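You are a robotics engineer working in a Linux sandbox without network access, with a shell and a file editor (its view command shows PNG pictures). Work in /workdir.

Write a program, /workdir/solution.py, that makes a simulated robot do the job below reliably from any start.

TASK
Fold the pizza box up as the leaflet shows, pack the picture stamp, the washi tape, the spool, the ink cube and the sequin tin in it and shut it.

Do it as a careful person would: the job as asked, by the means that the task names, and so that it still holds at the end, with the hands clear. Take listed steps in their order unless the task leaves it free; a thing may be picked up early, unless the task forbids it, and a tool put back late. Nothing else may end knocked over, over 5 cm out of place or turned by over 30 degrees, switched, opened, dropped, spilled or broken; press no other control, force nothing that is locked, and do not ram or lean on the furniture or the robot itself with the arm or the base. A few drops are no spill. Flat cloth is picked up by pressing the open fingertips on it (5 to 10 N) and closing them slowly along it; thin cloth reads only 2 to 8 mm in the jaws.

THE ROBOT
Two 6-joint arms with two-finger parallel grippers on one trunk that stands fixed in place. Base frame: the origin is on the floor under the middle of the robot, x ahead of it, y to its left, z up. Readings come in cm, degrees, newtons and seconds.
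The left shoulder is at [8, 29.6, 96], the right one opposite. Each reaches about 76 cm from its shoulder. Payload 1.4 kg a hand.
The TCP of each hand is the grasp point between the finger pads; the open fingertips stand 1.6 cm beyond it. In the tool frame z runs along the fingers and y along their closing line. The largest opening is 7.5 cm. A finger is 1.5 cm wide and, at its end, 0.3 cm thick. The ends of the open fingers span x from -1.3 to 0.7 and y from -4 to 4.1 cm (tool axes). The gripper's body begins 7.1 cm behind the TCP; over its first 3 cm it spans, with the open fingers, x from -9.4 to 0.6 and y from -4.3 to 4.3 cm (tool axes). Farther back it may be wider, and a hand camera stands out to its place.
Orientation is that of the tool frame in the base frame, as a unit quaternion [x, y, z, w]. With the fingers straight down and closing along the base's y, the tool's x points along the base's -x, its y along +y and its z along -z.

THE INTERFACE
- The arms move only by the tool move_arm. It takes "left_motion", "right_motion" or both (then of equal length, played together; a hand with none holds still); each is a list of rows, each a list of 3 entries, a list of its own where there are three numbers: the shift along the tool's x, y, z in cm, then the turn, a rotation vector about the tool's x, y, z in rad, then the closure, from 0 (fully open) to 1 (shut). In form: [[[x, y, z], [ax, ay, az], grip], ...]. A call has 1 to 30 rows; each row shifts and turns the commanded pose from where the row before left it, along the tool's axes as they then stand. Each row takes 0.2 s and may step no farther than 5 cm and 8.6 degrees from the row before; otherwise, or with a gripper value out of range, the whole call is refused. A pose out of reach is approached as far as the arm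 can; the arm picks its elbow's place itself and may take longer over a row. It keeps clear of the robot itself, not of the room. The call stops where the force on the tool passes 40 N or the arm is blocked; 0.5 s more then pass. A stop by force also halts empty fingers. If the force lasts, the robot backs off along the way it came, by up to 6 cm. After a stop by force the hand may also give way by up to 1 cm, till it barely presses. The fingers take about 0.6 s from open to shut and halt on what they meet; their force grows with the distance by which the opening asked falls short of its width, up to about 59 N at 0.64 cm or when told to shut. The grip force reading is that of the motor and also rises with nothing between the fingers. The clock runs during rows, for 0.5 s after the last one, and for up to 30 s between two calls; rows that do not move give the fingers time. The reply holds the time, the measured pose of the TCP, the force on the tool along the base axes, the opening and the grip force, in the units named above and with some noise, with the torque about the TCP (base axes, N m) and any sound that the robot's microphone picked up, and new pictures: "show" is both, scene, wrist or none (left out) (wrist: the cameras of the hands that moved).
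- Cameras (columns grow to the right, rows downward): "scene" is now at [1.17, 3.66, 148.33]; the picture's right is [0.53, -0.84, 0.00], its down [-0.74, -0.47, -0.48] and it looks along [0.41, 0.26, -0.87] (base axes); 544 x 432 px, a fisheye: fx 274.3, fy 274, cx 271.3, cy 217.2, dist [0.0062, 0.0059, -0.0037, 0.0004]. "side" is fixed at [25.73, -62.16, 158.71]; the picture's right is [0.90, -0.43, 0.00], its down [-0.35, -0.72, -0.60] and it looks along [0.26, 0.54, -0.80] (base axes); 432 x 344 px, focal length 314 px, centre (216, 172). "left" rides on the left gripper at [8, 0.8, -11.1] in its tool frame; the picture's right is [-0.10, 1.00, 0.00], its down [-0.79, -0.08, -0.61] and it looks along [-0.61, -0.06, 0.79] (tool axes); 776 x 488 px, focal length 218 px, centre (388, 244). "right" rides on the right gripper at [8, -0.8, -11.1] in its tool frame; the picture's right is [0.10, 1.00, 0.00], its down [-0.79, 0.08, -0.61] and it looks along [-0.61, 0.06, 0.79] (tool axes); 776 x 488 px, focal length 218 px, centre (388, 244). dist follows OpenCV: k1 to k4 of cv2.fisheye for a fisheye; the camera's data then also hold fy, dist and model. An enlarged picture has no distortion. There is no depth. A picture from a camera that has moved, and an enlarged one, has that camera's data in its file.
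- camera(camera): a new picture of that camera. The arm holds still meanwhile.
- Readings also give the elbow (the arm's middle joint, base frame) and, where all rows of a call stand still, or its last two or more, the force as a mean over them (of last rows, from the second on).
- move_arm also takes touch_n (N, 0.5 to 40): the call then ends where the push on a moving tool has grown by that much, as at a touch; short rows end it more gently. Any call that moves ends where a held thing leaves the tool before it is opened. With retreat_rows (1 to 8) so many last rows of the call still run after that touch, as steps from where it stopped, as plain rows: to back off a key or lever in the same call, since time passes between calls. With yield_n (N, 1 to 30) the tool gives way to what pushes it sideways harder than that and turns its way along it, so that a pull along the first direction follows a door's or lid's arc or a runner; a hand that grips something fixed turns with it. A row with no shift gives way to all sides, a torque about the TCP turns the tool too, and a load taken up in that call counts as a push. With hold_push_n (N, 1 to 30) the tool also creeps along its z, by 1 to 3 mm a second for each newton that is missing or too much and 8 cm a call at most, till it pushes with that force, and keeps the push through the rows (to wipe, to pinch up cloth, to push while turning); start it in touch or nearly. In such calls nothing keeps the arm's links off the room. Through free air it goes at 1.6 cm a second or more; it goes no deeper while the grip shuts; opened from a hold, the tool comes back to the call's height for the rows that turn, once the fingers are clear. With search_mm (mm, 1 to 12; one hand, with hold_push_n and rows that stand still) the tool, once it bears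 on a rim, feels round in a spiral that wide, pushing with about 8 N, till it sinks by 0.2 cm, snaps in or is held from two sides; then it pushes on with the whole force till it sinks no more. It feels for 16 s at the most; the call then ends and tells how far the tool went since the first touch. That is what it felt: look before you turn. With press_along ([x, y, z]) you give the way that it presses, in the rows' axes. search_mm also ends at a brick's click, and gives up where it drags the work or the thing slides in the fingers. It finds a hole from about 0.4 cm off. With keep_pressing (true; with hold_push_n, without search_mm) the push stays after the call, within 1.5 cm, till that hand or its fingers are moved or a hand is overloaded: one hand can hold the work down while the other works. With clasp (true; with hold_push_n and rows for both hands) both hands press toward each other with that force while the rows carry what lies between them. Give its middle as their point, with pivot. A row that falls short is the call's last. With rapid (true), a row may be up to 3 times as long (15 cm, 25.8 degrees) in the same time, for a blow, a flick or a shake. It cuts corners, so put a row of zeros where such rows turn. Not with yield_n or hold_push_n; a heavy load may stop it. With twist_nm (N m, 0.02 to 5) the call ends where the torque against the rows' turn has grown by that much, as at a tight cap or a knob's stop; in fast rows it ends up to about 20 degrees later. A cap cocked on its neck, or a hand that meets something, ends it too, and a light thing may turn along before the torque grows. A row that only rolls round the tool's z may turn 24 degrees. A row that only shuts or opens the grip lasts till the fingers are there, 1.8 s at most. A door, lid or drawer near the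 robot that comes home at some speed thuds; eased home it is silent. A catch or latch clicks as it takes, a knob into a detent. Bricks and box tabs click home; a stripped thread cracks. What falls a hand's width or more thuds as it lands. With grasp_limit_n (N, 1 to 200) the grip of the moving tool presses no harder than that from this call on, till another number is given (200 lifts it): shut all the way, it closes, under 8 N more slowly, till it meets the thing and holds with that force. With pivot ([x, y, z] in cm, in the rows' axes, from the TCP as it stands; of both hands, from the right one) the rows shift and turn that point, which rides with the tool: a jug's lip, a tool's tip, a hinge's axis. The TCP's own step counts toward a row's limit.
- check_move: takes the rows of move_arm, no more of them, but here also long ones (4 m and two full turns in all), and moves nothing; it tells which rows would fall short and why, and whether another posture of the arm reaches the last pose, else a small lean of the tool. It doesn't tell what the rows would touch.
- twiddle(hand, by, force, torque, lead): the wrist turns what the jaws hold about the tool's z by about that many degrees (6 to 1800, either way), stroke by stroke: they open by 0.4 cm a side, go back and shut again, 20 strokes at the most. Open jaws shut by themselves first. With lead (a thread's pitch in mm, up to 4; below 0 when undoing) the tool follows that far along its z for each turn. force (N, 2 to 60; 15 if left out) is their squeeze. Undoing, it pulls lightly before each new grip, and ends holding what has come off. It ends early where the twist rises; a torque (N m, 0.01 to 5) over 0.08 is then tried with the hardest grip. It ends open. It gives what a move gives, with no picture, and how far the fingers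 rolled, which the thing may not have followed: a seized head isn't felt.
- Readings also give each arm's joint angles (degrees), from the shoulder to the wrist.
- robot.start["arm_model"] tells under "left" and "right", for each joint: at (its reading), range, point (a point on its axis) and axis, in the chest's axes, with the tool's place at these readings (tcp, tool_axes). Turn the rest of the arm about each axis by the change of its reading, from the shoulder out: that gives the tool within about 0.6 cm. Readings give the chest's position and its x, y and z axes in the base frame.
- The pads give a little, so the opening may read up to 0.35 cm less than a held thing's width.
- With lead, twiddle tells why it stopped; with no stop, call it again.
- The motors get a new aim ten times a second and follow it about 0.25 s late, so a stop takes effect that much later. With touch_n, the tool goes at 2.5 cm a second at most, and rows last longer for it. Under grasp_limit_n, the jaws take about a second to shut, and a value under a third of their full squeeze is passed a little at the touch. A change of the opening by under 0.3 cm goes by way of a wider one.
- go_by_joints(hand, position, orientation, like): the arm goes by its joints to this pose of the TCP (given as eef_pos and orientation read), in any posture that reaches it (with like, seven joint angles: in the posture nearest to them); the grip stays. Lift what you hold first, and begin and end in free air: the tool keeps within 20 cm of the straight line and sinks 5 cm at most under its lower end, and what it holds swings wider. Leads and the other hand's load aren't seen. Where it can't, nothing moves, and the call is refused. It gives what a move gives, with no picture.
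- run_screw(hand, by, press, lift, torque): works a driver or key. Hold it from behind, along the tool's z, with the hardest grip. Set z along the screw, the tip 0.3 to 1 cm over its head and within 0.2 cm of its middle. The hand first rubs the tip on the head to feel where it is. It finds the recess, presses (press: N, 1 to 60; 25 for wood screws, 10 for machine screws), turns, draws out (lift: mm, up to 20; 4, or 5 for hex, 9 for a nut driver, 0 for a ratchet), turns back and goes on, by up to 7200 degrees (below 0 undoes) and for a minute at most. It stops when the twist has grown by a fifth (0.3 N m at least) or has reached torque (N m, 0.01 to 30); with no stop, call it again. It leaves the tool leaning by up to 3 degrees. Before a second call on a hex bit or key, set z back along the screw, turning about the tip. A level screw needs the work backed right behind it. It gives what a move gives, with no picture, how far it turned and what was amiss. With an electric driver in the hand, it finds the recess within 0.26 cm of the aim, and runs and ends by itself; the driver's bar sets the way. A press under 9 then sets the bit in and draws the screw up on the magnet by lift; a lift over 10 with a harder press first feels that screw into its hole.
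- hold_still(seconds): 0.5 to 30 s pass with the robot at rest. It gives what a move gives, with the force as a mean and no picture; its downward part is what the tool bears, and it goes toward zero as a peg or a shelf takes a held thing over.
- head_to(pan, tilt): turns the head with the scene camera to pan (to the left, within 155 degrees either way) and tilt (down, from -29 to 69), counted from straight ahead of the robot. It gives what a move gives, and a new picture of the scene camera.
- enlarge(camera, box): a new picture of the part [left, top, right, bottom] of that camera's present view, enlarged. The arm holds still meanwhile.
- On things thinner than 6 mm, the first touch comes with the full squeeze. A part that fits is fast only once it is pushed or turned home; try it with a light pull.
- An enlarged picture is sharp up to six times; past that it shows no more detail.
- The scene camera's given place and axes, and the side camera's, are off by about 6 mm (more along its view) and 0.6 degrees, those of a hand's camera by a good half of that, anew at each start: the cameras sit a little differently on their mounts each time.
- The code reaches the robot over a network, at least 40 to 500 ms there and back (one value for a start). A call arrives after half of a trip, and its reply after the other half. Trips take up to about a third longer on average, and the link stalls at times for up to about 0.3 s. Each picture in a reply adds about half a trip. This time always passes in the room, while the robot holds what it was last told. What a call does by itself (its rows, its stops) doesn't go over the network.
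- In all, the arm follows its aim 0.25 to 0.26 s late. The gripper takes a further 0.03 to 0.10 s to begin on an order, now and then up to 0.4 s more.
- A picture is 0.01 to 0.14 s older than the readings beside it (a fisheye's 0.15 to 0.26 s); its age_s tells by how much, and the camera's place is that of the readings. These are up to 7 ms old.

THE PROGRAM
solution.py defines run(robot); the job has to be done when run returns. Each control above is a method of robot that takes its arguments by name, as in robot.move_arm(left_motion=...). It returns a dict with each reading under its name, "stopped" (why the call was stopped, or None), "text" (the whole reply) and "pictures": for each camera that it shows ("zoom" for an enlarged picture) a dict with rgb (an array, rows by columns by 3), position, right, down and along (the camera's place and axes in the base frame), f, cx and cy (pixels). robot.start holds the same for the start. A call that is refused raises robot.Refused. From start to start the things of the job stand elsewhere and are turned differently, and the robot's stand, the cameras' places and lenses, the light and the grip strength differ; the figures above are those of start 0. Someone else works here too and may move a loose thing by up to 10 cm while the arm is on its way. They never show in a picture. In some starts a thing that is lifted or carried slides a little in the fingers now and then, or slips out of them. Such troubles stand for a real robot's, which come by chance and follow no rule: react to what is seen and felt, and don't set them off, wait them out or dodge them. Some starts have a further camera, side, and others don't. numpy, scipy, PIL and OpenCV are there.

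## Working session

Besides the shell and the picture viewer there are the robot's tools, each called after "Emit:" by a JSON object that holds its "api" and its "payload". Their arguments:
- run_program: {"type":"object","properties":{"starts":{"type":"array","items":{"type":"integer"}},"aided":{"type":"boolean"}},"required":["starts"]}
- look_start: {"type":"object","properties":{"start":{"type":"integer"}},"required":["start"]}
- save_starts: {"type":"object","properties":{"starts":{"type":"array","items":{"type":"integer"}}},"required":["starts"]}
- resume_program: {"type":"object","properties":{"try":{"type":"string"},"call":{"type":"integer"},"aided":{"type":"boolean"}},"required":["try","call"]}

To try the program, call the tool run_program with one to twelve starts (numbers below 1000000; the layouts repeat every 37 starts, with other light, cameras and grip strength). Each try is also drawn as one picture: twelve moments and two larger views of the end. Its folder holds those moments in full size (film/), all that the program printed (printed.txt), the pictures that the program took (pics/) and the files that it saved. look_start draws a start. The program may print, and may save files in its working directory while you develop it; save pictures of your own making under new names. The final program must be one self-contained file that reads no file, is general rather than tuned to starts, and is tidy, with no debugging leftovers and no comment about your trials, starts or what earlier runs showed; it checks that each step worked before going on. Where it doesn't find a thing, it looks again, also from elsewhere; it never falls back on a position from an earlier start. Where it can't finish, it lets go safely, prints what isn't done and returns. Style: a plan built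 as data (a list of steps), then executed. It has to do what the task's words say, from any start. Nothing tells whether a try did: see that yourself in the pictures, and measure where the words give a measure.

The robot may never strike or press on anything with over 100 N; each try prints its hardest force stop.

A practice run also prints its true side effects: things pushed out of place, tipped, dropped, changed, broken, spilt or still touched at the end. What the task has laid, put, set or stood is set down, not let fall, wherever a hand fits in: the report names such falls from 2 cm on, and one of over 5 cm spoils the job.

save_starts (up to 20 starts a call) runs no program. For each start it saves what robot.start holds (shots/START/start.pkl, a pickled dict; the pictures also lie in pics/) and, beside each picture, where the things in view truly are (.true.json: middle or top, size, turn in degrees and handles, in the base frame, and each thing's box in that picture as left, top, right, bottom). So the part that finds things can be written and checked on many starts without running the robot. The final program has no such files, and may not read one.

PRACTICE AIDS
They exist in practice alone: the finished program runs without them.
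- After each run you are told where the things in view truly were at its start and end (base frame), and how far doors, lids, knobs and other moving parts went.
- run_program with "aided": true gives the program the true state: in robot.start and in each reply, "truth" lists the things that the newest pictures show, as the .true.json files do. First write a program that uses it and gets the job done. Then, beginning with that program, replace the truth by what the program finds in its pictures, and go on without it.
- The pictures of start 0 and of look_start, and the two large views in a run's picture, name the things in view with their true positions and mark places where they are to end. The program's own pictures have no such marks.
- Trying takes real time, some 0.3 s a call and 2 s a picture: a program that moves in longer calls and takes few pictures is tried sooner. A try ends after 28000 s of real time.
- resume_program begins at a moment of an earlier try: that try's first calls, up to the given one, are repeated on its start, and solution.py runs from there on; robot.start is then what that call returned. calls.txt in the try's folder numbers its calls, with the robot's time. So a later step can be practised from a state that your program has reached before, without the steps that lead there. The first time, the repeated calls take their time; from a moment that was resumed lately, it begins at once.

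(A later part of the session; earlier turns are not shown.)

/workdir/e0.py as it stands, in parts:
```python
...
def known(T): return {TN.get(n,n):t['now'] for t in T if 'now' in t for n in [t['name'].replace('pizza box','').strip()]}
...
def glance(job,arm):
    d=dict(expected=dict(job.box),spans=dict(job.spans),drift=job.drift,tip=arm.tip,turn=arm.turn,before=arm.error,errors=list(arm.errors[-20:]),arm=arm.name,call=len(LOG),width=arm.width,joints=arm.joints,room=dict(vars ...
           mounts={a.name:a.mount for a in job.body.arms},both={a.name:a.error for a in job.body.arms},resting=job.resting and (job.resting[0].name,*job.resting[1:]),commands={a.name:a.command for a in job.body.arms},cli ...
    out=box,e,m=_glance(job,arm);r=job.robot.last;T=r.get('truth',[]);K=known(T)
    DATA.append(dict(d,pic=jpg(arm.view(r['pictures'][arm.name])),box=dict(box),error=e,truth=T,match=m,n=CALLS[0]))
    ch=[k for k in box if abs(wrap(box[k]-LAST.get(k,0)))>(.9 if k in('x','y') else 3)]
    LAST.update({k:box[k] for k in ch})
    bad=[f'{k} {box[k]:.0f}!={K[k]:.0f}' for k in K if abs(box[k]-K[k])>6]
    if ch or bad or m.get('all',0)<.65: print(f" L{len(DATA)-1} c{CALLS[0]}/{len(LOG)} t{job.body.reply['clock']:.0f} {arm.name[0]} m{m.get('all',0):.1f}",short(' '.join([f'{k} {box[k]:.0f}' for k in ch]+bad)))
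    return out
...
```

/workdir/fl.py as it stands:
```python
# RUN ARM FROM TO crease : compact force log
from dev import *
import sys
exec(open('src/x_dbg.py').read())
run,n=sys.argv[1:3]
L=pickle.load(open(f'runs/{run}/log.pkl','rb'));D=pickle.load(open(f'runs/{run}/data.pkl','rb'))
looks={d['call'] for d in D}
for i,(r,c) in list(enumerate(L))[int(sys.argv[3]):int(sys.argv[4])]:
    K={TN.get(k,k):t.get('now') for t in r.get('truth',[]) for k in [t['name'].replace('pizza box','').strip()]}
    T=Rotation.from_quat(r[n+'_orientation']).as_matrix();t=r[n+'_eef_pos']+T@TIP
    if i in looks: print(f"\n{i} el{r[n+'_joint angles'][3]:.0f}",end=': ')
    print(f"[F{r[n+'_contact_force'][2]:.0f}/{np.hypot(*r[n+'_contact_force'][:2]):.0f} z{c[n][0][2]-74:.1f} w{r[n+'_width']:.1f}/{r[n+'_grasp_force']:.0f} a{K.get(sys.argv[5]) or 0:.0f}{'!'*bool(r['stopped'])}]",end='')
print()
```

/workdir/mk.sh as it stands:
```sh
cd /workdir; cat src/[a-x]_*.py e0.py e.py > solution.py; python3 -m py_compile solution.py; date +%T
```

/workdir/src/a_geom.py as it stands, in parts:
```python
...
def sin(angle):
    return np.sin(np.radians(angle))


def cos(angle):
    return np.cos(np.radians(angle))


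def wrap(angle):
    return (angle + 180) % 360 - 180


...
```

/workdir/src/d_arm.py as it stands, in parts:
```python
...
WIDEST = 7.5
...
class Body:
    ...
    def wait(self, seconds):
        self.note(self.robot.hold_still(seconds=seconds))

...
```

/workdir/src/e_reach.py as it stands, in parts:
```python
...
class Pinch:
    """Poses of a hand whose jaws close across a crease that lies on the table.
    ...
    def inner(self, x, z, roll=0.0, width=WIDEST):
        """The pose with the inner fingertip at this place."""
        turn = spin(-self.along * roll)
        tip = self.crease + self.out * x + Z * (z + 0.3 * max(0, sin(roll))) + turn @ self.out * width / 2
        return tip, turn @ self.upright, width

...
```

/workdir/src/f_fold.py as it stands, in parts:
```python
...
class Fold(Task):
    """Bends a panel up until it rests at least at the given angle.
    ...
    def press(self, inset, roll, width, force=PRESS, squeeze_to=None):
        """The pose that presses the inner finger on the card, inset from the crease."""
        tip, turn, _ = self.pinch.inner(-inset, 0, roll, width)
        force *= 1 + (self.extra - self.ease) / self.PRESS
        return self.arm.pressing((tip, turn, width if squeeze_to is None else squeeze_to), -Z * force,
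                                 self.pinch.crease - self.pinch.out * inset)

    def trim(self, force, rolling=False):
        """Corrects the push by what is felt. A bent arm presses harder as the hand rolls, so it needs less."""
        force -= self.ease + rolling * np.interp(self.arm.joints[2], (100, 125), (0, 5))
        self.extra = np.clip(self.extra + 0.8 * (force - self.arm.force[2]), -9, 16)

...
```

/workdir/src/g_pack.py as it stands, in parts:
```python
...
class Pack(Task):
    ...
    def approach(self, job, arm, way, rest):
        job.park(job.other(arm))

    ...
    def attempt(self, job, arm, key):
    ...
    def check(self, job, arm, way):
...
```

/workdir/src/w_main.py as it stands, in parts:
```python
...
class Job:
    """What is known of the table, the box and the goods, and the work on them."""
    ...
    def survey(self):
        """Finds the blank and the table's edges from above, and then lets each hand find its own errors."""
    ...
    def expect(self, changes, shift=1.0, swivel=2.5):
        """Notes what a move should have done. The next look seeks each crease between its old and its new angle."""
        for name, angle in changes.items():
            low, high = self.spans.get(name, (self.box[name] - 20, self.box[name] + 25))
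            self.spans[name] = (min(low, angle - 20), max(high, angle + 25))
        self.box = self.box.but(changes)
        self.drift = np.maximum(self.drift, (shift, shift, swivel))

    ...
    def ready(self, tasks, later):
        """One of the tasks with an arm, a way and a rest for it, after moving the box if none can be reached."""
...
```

View /workdir/pics/m.png

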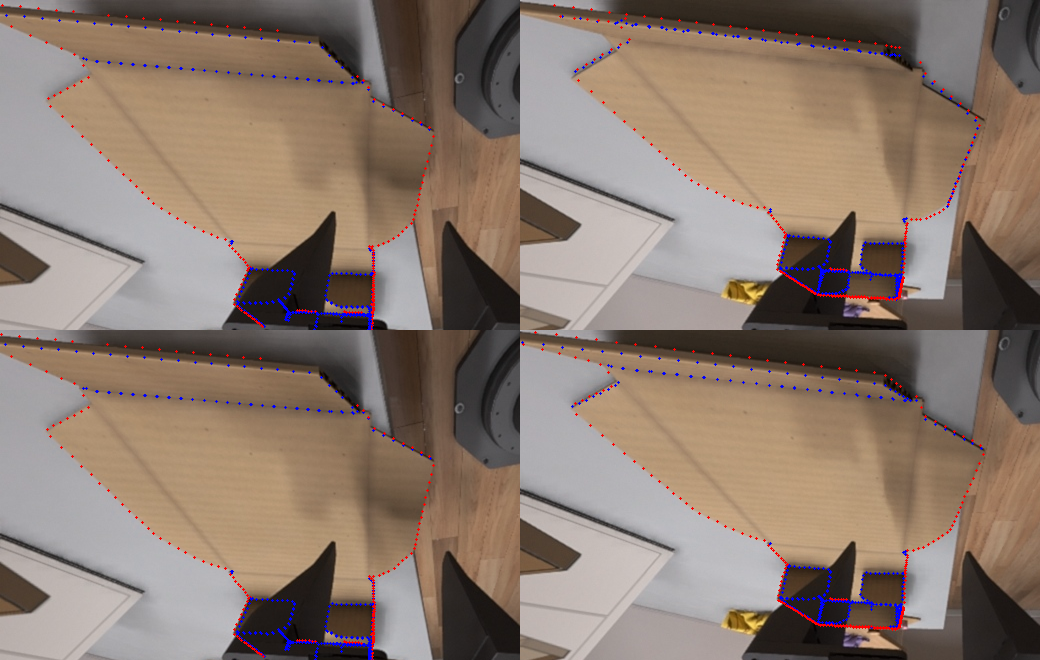

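```bash
cd /workdir && python3 fl.py 093_start19 right 54 63 'right side'; python3 fl.py 093_start19 right 200 215 'left side'; python3 fl.py 093_start16 right 95 135 'left side';python3 fl.py 093_start5 right 12 50 'right side'; python3 fl.py 093_start10 right 267 280 inner
```

```text
54 el73: [F-1/5 z5.2 w7.5/0 a38][F22/3 z-1.9 w6.4/1 a47][F22/2 z-1.6 w6.2/2 a58][F25/4 z-1.7 w5.6/0 a70][F26/4 z-1.8 w5.3/0 a79][F5/3 z-2.0 w5.0/1 a74!][F-1/1 z1.8 w7.5/0 a40][F2/1 z5.6 w7.5/0 a40][F-1/2 z5.6 w7.5/0 a40]

200 el122: [F-0/3 z4.7 w7.5/0 a30][F24/4 z-0.9 w6.8/2 a30][F18/3 z-0.2 w6.2/7 a43][F20/2 z-0.3 w6.0/8 a44][F23/1 z-0.6 w5.7/7 a46][F21/3 z-1.4 w5.1/4 a55][F-2/4 z1.2 w7.5/0 a30][F0/1 z5.5 w7.5/0 a30]
208 el122: [F2/0 z4.7 w7.5/0 a30][F24/4 z-0.9 w6.8/0 a30][F16/2 z-0.2 w6.1/5 a43][F24/3 z-0.4 w6.2/7 a44][F4/2 z-0.5 w5.8/1 a47!][F-1/1 z2.6 w7.5/0 a30][F2/0 z5.1 w7.5/0 a30]
[F27/3 z-2.4 w6.8/16 a0][F27/3 z-1.8 w5.5/0 a0][F24/1 z-1.6 w4.6/0 a0][F26/5 z-1.9 w4.5/0 a0][F2/9 z1.6 w7.5/0 a0][F0/6 z4.6 w7.5/0 a0]
101 el60: [F1/11 z4.5 w7.5/0 a0][F0/2 z2.1 w7.5/0 a0][F2/11 z0.7 w7.5/0 a0][F1/9 z0.7 w7.5/1 a0][F28/3 z-2.5 w7.4/0 a0][F28/2 z-2.5 w6.8/15 a0][F27/2 z-1.8 w5.4/0 a0][F27/5 z-1.5 w4.6/0 a0][F26/5 z-1.4 w4.6/0 a0][F2/8 z1.5 w7.5/0 a0][F1/5 z4.5 w7.5/0 a0]
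112 el61: [F-0/5 z4.5 w7.5/0 a0]
113 el61: [F-2/9 z4.6 w7.5/0 a0][F26/2 z-1.9 w7.0/7 a0][F24/1 z-1.3 w6.2/0 a1][F25/3 z-1.2 w6.0/0 a1][F25/4 z-1.1 w6.0/0 a1][F26/7 z-1.3 w6.0/0 a1][F1/8 z1.6 w7.5/0 a1][F-1/4 z4.6 w7.5/0 a1]
121 el61: [F-0/7 z4.6 w7.5/0 a1][F1/11 z2.2 w7.5/0 a1][F0/9 z0.8 w7.5/1 a0][F29/5 z-2.4 w7.4/0 a0][F28/2 z-2.4 w7.1/14 a0][F27/2 z-1.8 w6.1/0 a0][F23/2 z-1.5 w4.6/0 a0][F26/4 z-1.9 w4.5/0 a0][F1/9 z1.6 w7.5/0 a0][F0/4 z4.6 w7.5/0 a0]
131 el61: [F0/2 z4.7 w7.5/0 a0]
132 el61: [F-1/1 z4.7 w7.5/0 a0][F1/10 z2.2 w7.5/0 a0][F-3/12 z0.9 w7.5/0 a0]
[F2/1 z2.1 w7.5/0 a0][F1/3 z0.7 w7.5/0 a0][F35/5 z-2.7 w7.4/0 a-0][F35/5 z-2.7 w4.8/7 a0][F20/2 z-0.7 w4.6/0 a0][F22/1 z-0.8 w4.6/0 a0][F24/2 z-1.0 w4.6/0 a0][F-1/4 z1.5 w7.5/0 a0][F-2/6 z4.5 w7.5/0 a0]
21 el106: [F-0/4 z4.5 w7.5/0 a0][F-2/4 z2.0 w7.5/0 a0][F-0/3 z0.7 w7.5/0 a0][F35/7 z-2.7 w7.4/0 a-0][F34/4 z-2.7 w4.8/8 a0][F22/2 z-0.9 w4.5/0 a0][F22/1 z-0.8 w4.5/0 a0][F24/1 z-1.1 w4.5/0 a0][F-2/4 z1.5 w7.5/0 a0][F-2/4 z4.5 w7.5/0 a0]
31 el106: [F-1/3 z4.5 w7.5/0 a0][F-0/3 z2.0 w7.5/0 a0][F2/6 z0.7 w7.5/0 a0][F37/3 z-2.8 w7.5/0 a0][F37/8 z-2.8 w7.1/17 a0][F22/5 z-0.5 w6.5/11 a16][F19/2 z-0.3 w4.8/0 a0][F22/1 z-0.7 w4.6/0 a0][F-3/6 z1.5 w7.5/0 a0][F-1/1 z4.5 w7.5/0 a0]
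41 el104: [F-2/6 z4.5 w7.5/0 a0][F2/2 z2.0 w7.5/0 a0][F-2/5 z0.7 w7.5/0 a0][F34/7 z-2.9 w7.5/0 a0][F34/6 z-2.9 w7.2/15 a0][F24/4 z-0.8 w6.8/12 a16][F14/1 z-0.3 w5.4/0 a4][F27/2 z-1.2 w4.6/0 a4][F-2/7 z1.5 w7.5/0 a4]

267 el111: [F1/4 z4.6 w7.5/0 a1][F2/5 z2.1 w7.5/0 a1][F16/4 z0.8 w7.5/1 a1][F14/5 z0.7 w7.5/1 a1][F14/7 z0.7 w7.5/3 a1][F17/2 z-1.4 w7.4/0 a1!][F-3/6 z1.3 w7.5/0 a1][F0/1 z4.6 w7.5/0 a1][F-1/3 z4.6 w7.5/0 a1]
276 el111: [F-0/3 z4.6 w7.5/0 a1][F-0/3 z2.2 w7.5/0 a1][F2/5 z0.8 w7.5/2 a1][F2/3 z0.8 w7.5/1 a0]
```

```bash
cd /workdir
sed -i 's/room=dict(vars(job.room)),/room=dict(vars(job.room),barred=set()),/' e0.py
cat > e.py <<'E'
V={}
def lift(self,x,z):
    arm,pinch,move=self.arm,self.pinch,self.move
    inset=min(self.depth+.5,WIDEST-.55-x);N=V['N'];tight=5.0;T=V['log']
    def rec(): T.append(f"{arm.force[2]:.0f}/{arm.width:.1f}/{arm.squeeze:.0f}/{known(self.body.reply['truth']).get(self.name,-1):.0f}")
    move(pinch.inner(-inset,1),pinch.inner(-inset,.3),self.press(inset,0,WIDEST,12),self.press(inset,0,WIDEST,N),*[self.press(inset,0,6.8,N,tight)]*8,grasp_limit_n=V['S'])
    self.trim(N);rec();inset+=arm.width-6.8
    for roll in (6,12,18,24,30):
        move(*[self.press(inset,roll,arm.width-.1,N,tight)]*2,swing=V['sw']);self.trim(N)
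        if roll in (6,18,30): rec()
    move(*[self.press(inset,30,arm.width,N,tight)]*10)
    return inset,30,30+np.degrees(np.arcsin(min(1,(z+inset*.5)/self.depth)))
Fold.lift=lift
def main(robot):
    global print
    P=print;print=lambda *a:0
    job=Job(robot);job.survey()
    name='right side' if abs(wrap(job.box['yaw']))>90 else 'left side'
    t=Fold(name,5.13,62,140)
    def tr(): return known(robot.last['truth']).get(name,-1)
    for S,N,sw in ((7,22,1.3),(5,22,1.3),(9,22,1.3),(7,16,1.3),(8,24,2.5),(12,27,1.3)):
        V.update(S=S,N=N,sw=sw);P('variant',S,N,sw);n=0
        for i in range(9):
            _,arm,way,rest=job.ready([t],[]);t.approach(job,arm,way,rest)
            a=tr()
            if a>32 or n>3: break
            V['log']=[];st=job.body.stops;t.ease=0;t.attempt(job,arm,way.key);t.check(job,arm,way);n+=bool(V['log'])
            P(f' el{arm.joints[2]:.0f} {a:.0f}>{tr():.0f}',*V['log'],'!'*(job.body.stops-st))
        p=Pinch(job.box,name,*way.key);a=job.box[name]
        job.body.move(arm,p.inner(2,7,0,1),*(p.inner(4.2*cos(q)-1,4.2*sin(q),0,1) for q in np.linspace(a+10,-3,7)),pace=.6);job.body.wait(8);job.body.move(arm,p.inner(3,5,0,1))
        job.expect({name:8});t.lifted_from=None
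E
sh mk.sh
```

```text
00:28:19
```

Emit:
{"api": "run_program", "payload": {"starts": [6,9,19], "aided": true}}

```text
start 6: the program ran to its end; ended at 674 s after 355 calls; force stops 3, the hardest at 40 N; side effects: none; picture: runs/094_start6/film.png
truly, at the start (base frame, cm): pizza box middle [49.9, -17.3, 74.1], turned 178.0 degrees; picture stamp middle [48.3, 22.5, 75.9], turned -153.0 degrees; pizza box inside top [49.9, -17.5, 74.3], turned 178.0 degrees; washi tape middle [51.8, 14.0, 75.7], turned -159.0 degrees; spool middle [43.2, 15.6, 76.3], turned -159.0 degrees; ink cube middle [39.5, 24.4, 75.8], turned -168.0 degrees; sequin tin middle [44.9, 31.0, 75.9], turned -159.0 degrees; goods board middle [45.1, 21.2, 74.4], turned -159.0 degrees; pizza box right front ear middle [39.6, -5.7, 74.1], turned to -0.0 degrees (shut 90.0, open 0.0); pizza box right side middle [39.2, -16.9, 74.1], turned to -0.0 degrees (shut 90.0, open 0.0); pizza box front wall middle [50.3, -6.1, 74.1], turned to -0.0 degrees (shut 90.0, open 0.0); pizza box right back ear middle [38.8, -28.1, 74.1], turned to 0.0 degrees (shut 90.0, open 0.0); pizza box wall top middle [50.4, -3.2, 74.1], turned to -0.0 degrees (shut 90.0, open 0.0); pizza box inner wall middle [50.5, -0.4, 74.1], turned to -0.0 degrees (shut 90.0, open 0.0); pizza box back wall middle [49.4, -28.5, 74.1], turned to -0.0 degrees (shut 90.0, open 0.0); pizza box right lid wing middle [39.3, -39.2, 74.1], turned to 0.0 degrees (shut 90.0, open 0.0)
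truly, at the end (base frame, cm): pizza box middle [45.7, -17.6, 74.2], turned -177.0 degrees; picture stamp middle [48.3, 22.5, 75.9], turned -153.0 degrees; pizza box inside top [45.8, -17.8, 74.3], turned -177.0 degrees; washi tape middle [51.8, 14.0, 75.7], turned -159.0 degrees; spool middle [43.2, 15.6, 76.3], turned -159.0 degrees; ink cube middle [39.5, 24.4, 75.8], turned -168.0 degrees; sequin tin middle [44.9, 31.0, 75.9], turned -159.0 degrees; pizza box right side middle [35.3, -18.1, 75.3], turned to 25.9 degrees (shut 90.0, open 0.0); pizza box right back ear middle [35.8, -29.3, 75.3], turned to 0.4 degrees (shut 90.0, open 0.0); pizza box right front ear middle [34.8, -6.9, 75.3], turned to 0.1 degrees (shut 90.0, open 0.0); pizza box back wall middle [46.3, -28.8, 74.1], turned to -0.0 degrees (shut 90.0, open 0.0); pizza box front wall middle [45.2, -6.4, 74.2], turned to 0.5 degrees (shut 90.0, open 0.0); pizza box wall top middle [45.1, -3.5, 74.2], turned to -0.1 degrees (shut 90.0, open 0.0); pizza box inner wall middle [45.0, -0.7, 74.2], turned to -0.1 degrees (shut 90.0, open 0.0); pizza box right lid wing middle [37.1, -40.3, 74.2], turned to 1.1 degrees (shut 90.0, open 0.0); pizza box left side middle [56.4, -17.1, 74.2], turned to 0.1 degrees (shut 90.0, open 0.0)
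truly, parts that move: pizza box right front ear turns from 90 (shut) to 0 (open) degrees: -0 at the start, -0.1 to 0.2 on the way, 0.1 at the end; pizza box right side turns from 90 (shut) to 0 (open) degrees: -0 at the start, -0 to 64.1 on the way, 25.9 at the end; pizza box front wall turns from 90 (shut) to 0 (open) degrees: -0 at the start, -0 to 1.4 on the way, 0.5 at the end; pizza box right back ear turns from 90 (shut) to 0 (open) degrees: 0 at the start, 0 to 0.6 on the way, 0.4 at the end; pizza box wall top turns from 90 (shut) to 0 (open) degrees: -0 at the start, -0.2 to -0 on the way, -0.1 at the end; pizza box inner wall turns from 90 (shut) to 0 (open) degrees: -0 at the start, -0.1 to -0 on the way, -0.1 at the end; pizza box back wall turns from 90 (shut) to 0 (open) degrees: -0 at the start, -0.1 to 4 on the way, -0 at the end; pizza box right lid wing turns from 90 (shut) to 0 (open) degrees: 0 at the start, 0 to 1.5 on the way, 1.1 at the end

start 9: the program ran to its end; ended at 432 s after 218 calls; force stops 0; side effects: none; picture: runs/094_start9/film.png
truly, at the start (base frame, cm): pizza box middle [45.2, -19.1, 74.1], turned 172.0 degrees; picture stamp middle [51.9, 18.2, 75.9], turned 163.0 degrees; pizza box inside top [45.2, -19.2, 74.3], turned 172.0 degrees; washi tape middle [48.5, 9.7, 75.7], turned 157.0 degrees; spool middle [43.5, 16.8, 76.3], turned 157.0 degrees; ink cube middle [47.1, 25.7, 75.8], turned 148.0 degrees; sequin tin middle [55.6, 26.7, 75.9], turned 157.0 degrees; pizza box right front ear middle [36.2, -6.4, 74.1], turned to -0.0 degrees (shut 90.0, open 0.0); pizza box right side middle [34.6, -17.5, 74.1], turned to -0.0 degrees (shut 90.0, open 0.0); pizza box front wall middle [46.8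, -7.9, 74.1], turned to -0.0 degrees (shut 90.0, open 0.0); pizza box wall top middle [47.2, -5.1, 74.1], turned to -0.0 degrees (shut 90.0, open 0.0); pizza box inner wall middle [47.6, -2.3, 74.1], turned to -0.0 degrees (shut 90.0, open 0.0); pizza box right back ear middle [33.0, -28.6, 74.1], turned to 0.0 degrees (shut 90.0, open 0.0); pizza box back wall middle [43.6, -30.2, 74.1], turned to -0.0 degrees (shut 90.0, open 0.0); pizza box left front ear middle [57.4, -9.5, 74.1], turned to -0.0 degrees (shut 90.0, open 0.0); pizza box left side middle [55.8, -20.6, 74.1], turned to -0.0 degrees (shut 90.0, open 0.0)
truly, at the end (base frame, cm): pizza box middle [50.8, -20.6, 74.2], turned 167.0 degrees; picture stamp middle [51.9, 18.2, 75.9], turned 163.0 degrees; pizza box inside top [50.8, -20.8, 74.3], turned 167.0 degrees; washi tape middle [48.5, 9.7, 75.7], turned 157.0 degrees; spool middle [43.5, 16.8, 76.3], turned 157.0 degrees; ink cube middle [47.1, 25.7, 75.8], turned 148.0 degrees; sequin tin middle [55.6, 26.7, 75.9], turned 157.0 degrees; pizza box right side middle [40.6, -18.3, 75.2], turned to 24.1 degrees (shut 90.0, open 0.0); pizza box right back ear middle [38.1, -29.2, 75.2], turned to 0.8 degrees (shut 90.0, open 0.0); pizza box right front ear middle [43.1, -7.4, 75.2], turned to 0.3 degrees (shut 90.0, open 0.0); pizza box back wall middle [48.3, -31.6, 74.2], turned to -0.0 degrees (shut 90.0, open 0.0); pizza box front wall middle [53.3, -9.7, 74.2], turned to 0.6 degrees (shut 90.0, open 0.0); pizza box wall top middle [53.9, -6.9, 74.2], turned to -0.1 degrees (shut 90.0, open 0.0); pizza box inner wall middle [54.5, -4.1, 74.2], turned to -0.1 degrees (shut 90.0, open 0.0); pizza box right lid wing middle [36.5, -40.2, 74.2],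 turned to 1.4 degrees (shut 90.0, open 0.0); pizza box left side middle [61.3, -23.0, 74.2], turned to 0.1 degrees (shut 90.0, open 0.0)
truly, parts that move: pizza box right front ear turns from 90 (shut) to 0 (open) degrees: -0 at the start, -0 to 0.3 on the way, 0.3 at the end; pizza box right side turns from 90 (shut) to 0 (open) degrees: -0 at the start, -0.1 to 69.1 on the way, 24.1 at the end; pizza box front wall turns from 90 (shut) to 0 (open) degrees: -0 at the start, -0 to 1.6 on the way, 0.6 at the end; pizza box wall top turns from 90 (shut) to 0 (open) degrees: -0 at the start, -0.1 to -0 on the way, -0.1 at the end; pizza box inner wall turns from 90 (shut) to 0 (open) degrees: -0 at the start, -0.1 to -0 on the way, -0.1 at the end; pizza box right back ear turns from 90 (shut) to 0 (open) degrees: 0 at the start, 0 to 0.8 on the way, 0.8 at the end; pizza box back wall turns from 90 (shut) to 0 (open) degrees: -0 at the start, -0 to 4.4 on the way, -0 at the end; pizza box left front ear turns from 90 (shut) to 0 (open) degrees: -0 at the start, -0 to 0.3 on the way, 0.3 at the end

start 19: the program ran to its end; ended at 387 s after 207 calls; force stops 0; side effects: none; picture: runs/094_start19/film.png
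truly, at the start (base frame, cm): pizza box middle [44.1, -30.7, 74.1], turned -13.0 degrees; picture stamp middle [55.0, 14.4, 75.9], turned 101.0 degrees; pizza box inside top [44.2, -30.5, 74.3], turned -13.0 degrees; washi tape middle [45.9, 13.4, 75.7], turned 95.0 degrees; spool middle [49.8, 21.1, 76.3], turned 95.0 degrees; ink cube middle [59.4, 22.2, 75.8], turned 86.0 degrees; sequin tin middle [64.2, 15.2, 75.9], turned 95.0 degrees; pizza box left back ear middle [36.1, -17.4, 74.1], turned to 0.0 degrees (shut 90.0, open 0.0); pizza box left lid wing middle [39.5, -6.8, 74.1], turned to 0.0 degrees (shut 90.0, open 0.0); pizza box left side middle [33.7, -28.3, 74.1], turned to -0.0 degrees (shut 90.0, open 0.0); pizza box back wall middle [46.6, -19.7, 74.1], turned to -0.0 degrees (shut 90.0, open 0.0); pizza box lid middle [48.9, -9.3, 74.1], turned to 0.0 degrees (shut 90.0, open 0.0); pizza box lid flap middle [51.1, 0.7, 74.1], turned to 0.0 degrees (shut 90.0, open 0.0); pizza box left front ear middle [31.2, -39.3, 74.1], turned to -0.0 degrees (shut 90.0, open 0.0); pizza box right lid wing middle [58.4, -11.0, 74.1], turned to 0.0 degrees (shut 90.0, open 0.0); pizza box right back ear middle [57.0, -22.1, 74.1], turned to 0.0 degrees (shut 90.0, open 0.0)
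truly, at the end (base frame, cm): pizza box middle [47.8, -31.8, 74.1], turned -12.0 degrees; picture stamp middle [55.0, 14.4, 75.9], turned 101.0 degrees; pizza box inside top [47.8, -31.6, 74.3], turned -12.0 degrees; washi tape middle [45.9, 13.4, 75.7], turned 95.0 degrees; spool middle [49.8, 21.1, 76.3], turned 95.0 degrees; ink cube middle [59.4, 22.2, 75.8], turned 86.0 degrees; sequin tin middle [64.2, 15.2, 75.9], turned 95.0 degrees; pizza box left side middle [37.6, -29.6, 75.4], turned to 29.0 degrees (shut 90.0, open 0.0); pizza box left front ear middle [35.3, -40.7, 75.4], turned to 0.0 degrees (shut 90.0, open 0.0); pizza box left back ear middle [39.9, -18.7, 75.4], turned to 0.3 degrees (shut 90.0, open 0.0); pizza box front wall middle [45.5, -42.7, 74.2], turned to 0.7 degrees (shut 90.0, open 0.0); pizza box back wall middle [50.1, -20.8, 74.1], turned to -0.0 degrees (shut 90.0, open 0.0); pizza box wall top middle [44.9, -45.6, 74.2], turned to -0.2 degrees (shut 90.0, open 0.0); pizza box inner wall middle [44.3, -48.4, 74.2], turned to -0.2 degrees (shut 90.0, open 0.0); pizza box right side middle [58.3, -33.9, 74.2], turned to 0.1 degrees (shut 90.0, open 0.0); pizza box left lid wing middle [42.8, -8.0, 74.2], turned to 1.4 degrees (shut 90.0, open 0.0)
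truly, parts that move: pizza box left back ear turns from 90 (shut) to 0 (open) degrees: 0 at the start, 0 to 0.3 on the way, 0.3 at the end; pizza box left lid wing turns from 90 (shut) to 0 (open) degrees: 0 at the start, 0 to 1.9 on the way, 1.4 at the end; pizza box left side turns from 90 (shut) to 0 (open) degrees: -0 at the start, -0 to 79.6 on the way, 29 at the end; pizza box back wall turns from 90 (shut) to 0 (open) degrees: -0 at the start, -0 to 4.8 on the way, -0 at the end; pizza box lid turns from 90 (shut) to 0 (open) degrees: 0 at the start, 0 to 0 on the way, 0 at the end; pizza box lid flap turns from 90 (shut) to 0 (open) degrees: 0 at the start, 0 to 0 on the way, 0 at the end; pizza box left front ear turns from 90 (shut) to 0 (open) degrees: -0 at the start, -0 to 0.1 on the way, 0 at the end; pizza box right lid wing turns from 90 (shut) to 0 (open) degrees: 0 at the start, 0 to 0 on the way, 0 at the end
```

```bash
cd /workdir; for R in $(ls -dt runs/*|head -3); do echo $R; cat $R/out.txt; done
```

```text
runs/094_start6
variant 7 22 1.3
 el115 -0>1 
 el115 1>6 
 el114 6>7 26/5.9/6/7 21/5.9/5/13 17/5.0/0/7 23/4.9/0/7 
 el115 7>10 
 el112 10>21 26/6.1/6/11 21/6.0/4/18 22/5.9/5/32 19/5.7/4/45 
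 el110 21>26 25/6.6/5/22 21/6.1/5/26 21/5.4/5/41 20/5.0/1/52 
 el109 26>30 27/5.6/17/28 18/5.1/5/34 21/5.0/0/47 20/5.0/0/57 
variant 5 22 1.3
 el109 23>29 27/5.7/0/25 17/5.0/0/29 19/5.0/0/39 20/5.0/0/49 
 el107 29>30 27/5.5/8/30 18/5.5/3/36 22/5.0/0/46 21/5.0/0/56 
 el106 30>30 26/5.7/6/32 19/5.0/3/34 21/5.0/0/47 22/5.0/0/57 
 el107 30>33 24/6.0/10/32 20/5.6/8/40 20/5.0/0/52 20/5.0/0/62 
variant 9 22 1.3
 el107 26>33 26/6.4/10/26 19/6.0/8/35 !
variant 7 16 1.3
 el108 10>17 25/6.7/9/10 13/6.6/6/18 11/5.0/2/30 13/5.0/0/40 
 el107 17>20 22/6.6/5/18 14/6.3/6/25 12/5.0/3/37 13/4.9/0/48 
 el106 20>20 24/6.4/12/20 14/6.3/5/28 12/4.9/1/34 12/4.9/1/44 
 el105 20>20 24/6.4/12/20 15/6.4/6/28 10/5.0/0/32 12/5.0/0/41 
variant 8 24 2.5
 el106 10>17 28/6.7/10/10 23/6.6/6/18 21/5.9/7/34 22/5.2/5/45 
 el105 17>20 29/5.9/15/18 23/5.2/8/22 22/5.1/4/35 22/5.0/0/48 
 el104 20>22 30/5.9/15/21 24/5.2/10/24 22/5.1/4/38 22/5.0/0/51 
 el104 22>23 28/6.6/6/22 23/6.2/9/30 21/5.5/6/45 !
variant 12 27 1.3
 el118 16>24 27/6.7/8/16 25/6.3/13/24 24/5.5/7/40 27/5.0/0/52 
 el117 24>24 28/6.8/14/23 25/6.2/10/33 24/5.6/8/50 27/4.9/0/24 
 el115 24>33 27/6.7/11/25 26/6.5/12/34 24/5.6/7/51 27/5.0/0/64 
runs/094_start9
variant 7 22 1.3
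 el117 -0>9 
 el114 9>10 26/6.6/7/9 21/6.6/4/17 22/4.9/0/10 22/4.8/0/10 
 el114 10>18 
 el110 18>31 28/6.7/6/19 21/6.6/4/27 20/6.3/4/44 21/5.9/3/60 
 el109 31>37 28/5.9/17/32 20/5.8/3/38 22/5.2/7/55 22/5.0/0/68 
variant 5 22 1.3
 el109 27>35 25/6.6/9/27 21/6.0/6/36 17/4.9/2/36 22/4.9/0/50 
variant 9 22 1.3
 el108 25>33 26/6.7/7/25 23/6.2/10/34 16/5.1/5/50 20/5.0/0/63 
variant 7 16 1.3
 el107 23>31 22/6.4/10/24 17/6.3/5/32 12/5.0/0/45 13/5.0/0/55 
 el105 31>31 22/6.4/6/32 16/6.0/5/41 13/5.0/1/48 14/5.0/0/59 
 el106 31>31 23/6.7/8/31 14/5.7/3/41 9/5.1/0/44 13/5.1/0/53 
 el107 31>37 21/6.7/9/32 16/6.2/4/41 11/5.1/2/58 14/5.0/0/69 
variant 8 24 2.5
 el112 26>34 29/6.7/10/26 25/6.3/10/35 21/5.3/0/39 20/5.0/1/52 
variant 12 27 1.3
 el111 24>34 31/6.6/14/24 27/6.4/8/33 23/5.8/8/50 25/5.2/4/65 
runs/094_start19
variant 7 22 1.3
 el123 -0>8 
 el121 8>20 26/6.6/5/8 23/6.4/7/15 20/6.3/2/29 24/6.1/3/44 
 el120 20>25 25/6.6/6/20 22/6.1/5/24 20/5.4/5/39 21/5.0/2/51 
 el119 25>26 24/6.6/6/25 24/6.2/7/32 18/5.0/5/39 21/4.9/0/26 
 el118 26>31 26/5.9/5/27 21/5.9/5/33 23/5.6/4/50 20/4.9/5/64 
variant 5 22 1.3
 el117 23>31 24/5.8/11/26 22/5.2/9/32 22/5.1/0/47 23/5.0/0/58 
 el115 31>37 24/6.0/6/35 22/5.4/6/43 21/5.0/0/58 24/5.0/0/69 
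variant 9 22 1.3
 el116 26>35 27/6.0/10/30 20/5.6/6/39 22/4.9/0/56 22/4.9/0/67 
variant 7 16 1.3
 el115 27>35 21/6.4/6/29 13/5.5/5/39 16/5.1/0/56 16/5.1/0/65 
variant 8 24 2.5
 el115 25>33 26/5.7/0/26 24/5.4/10/32 23/5.2/8/34 24/5.0/2/47 
variant 12 27 1.3
 el114 23>31 26/6.5/15/23 26/6.4/9/31 29/6.0/8/49 29/5.0/0/61 
 el113 31>44 26/5.2/3/52 26/5.0/1/58 28/5.0/0/70 29/5.0/0/80 
```

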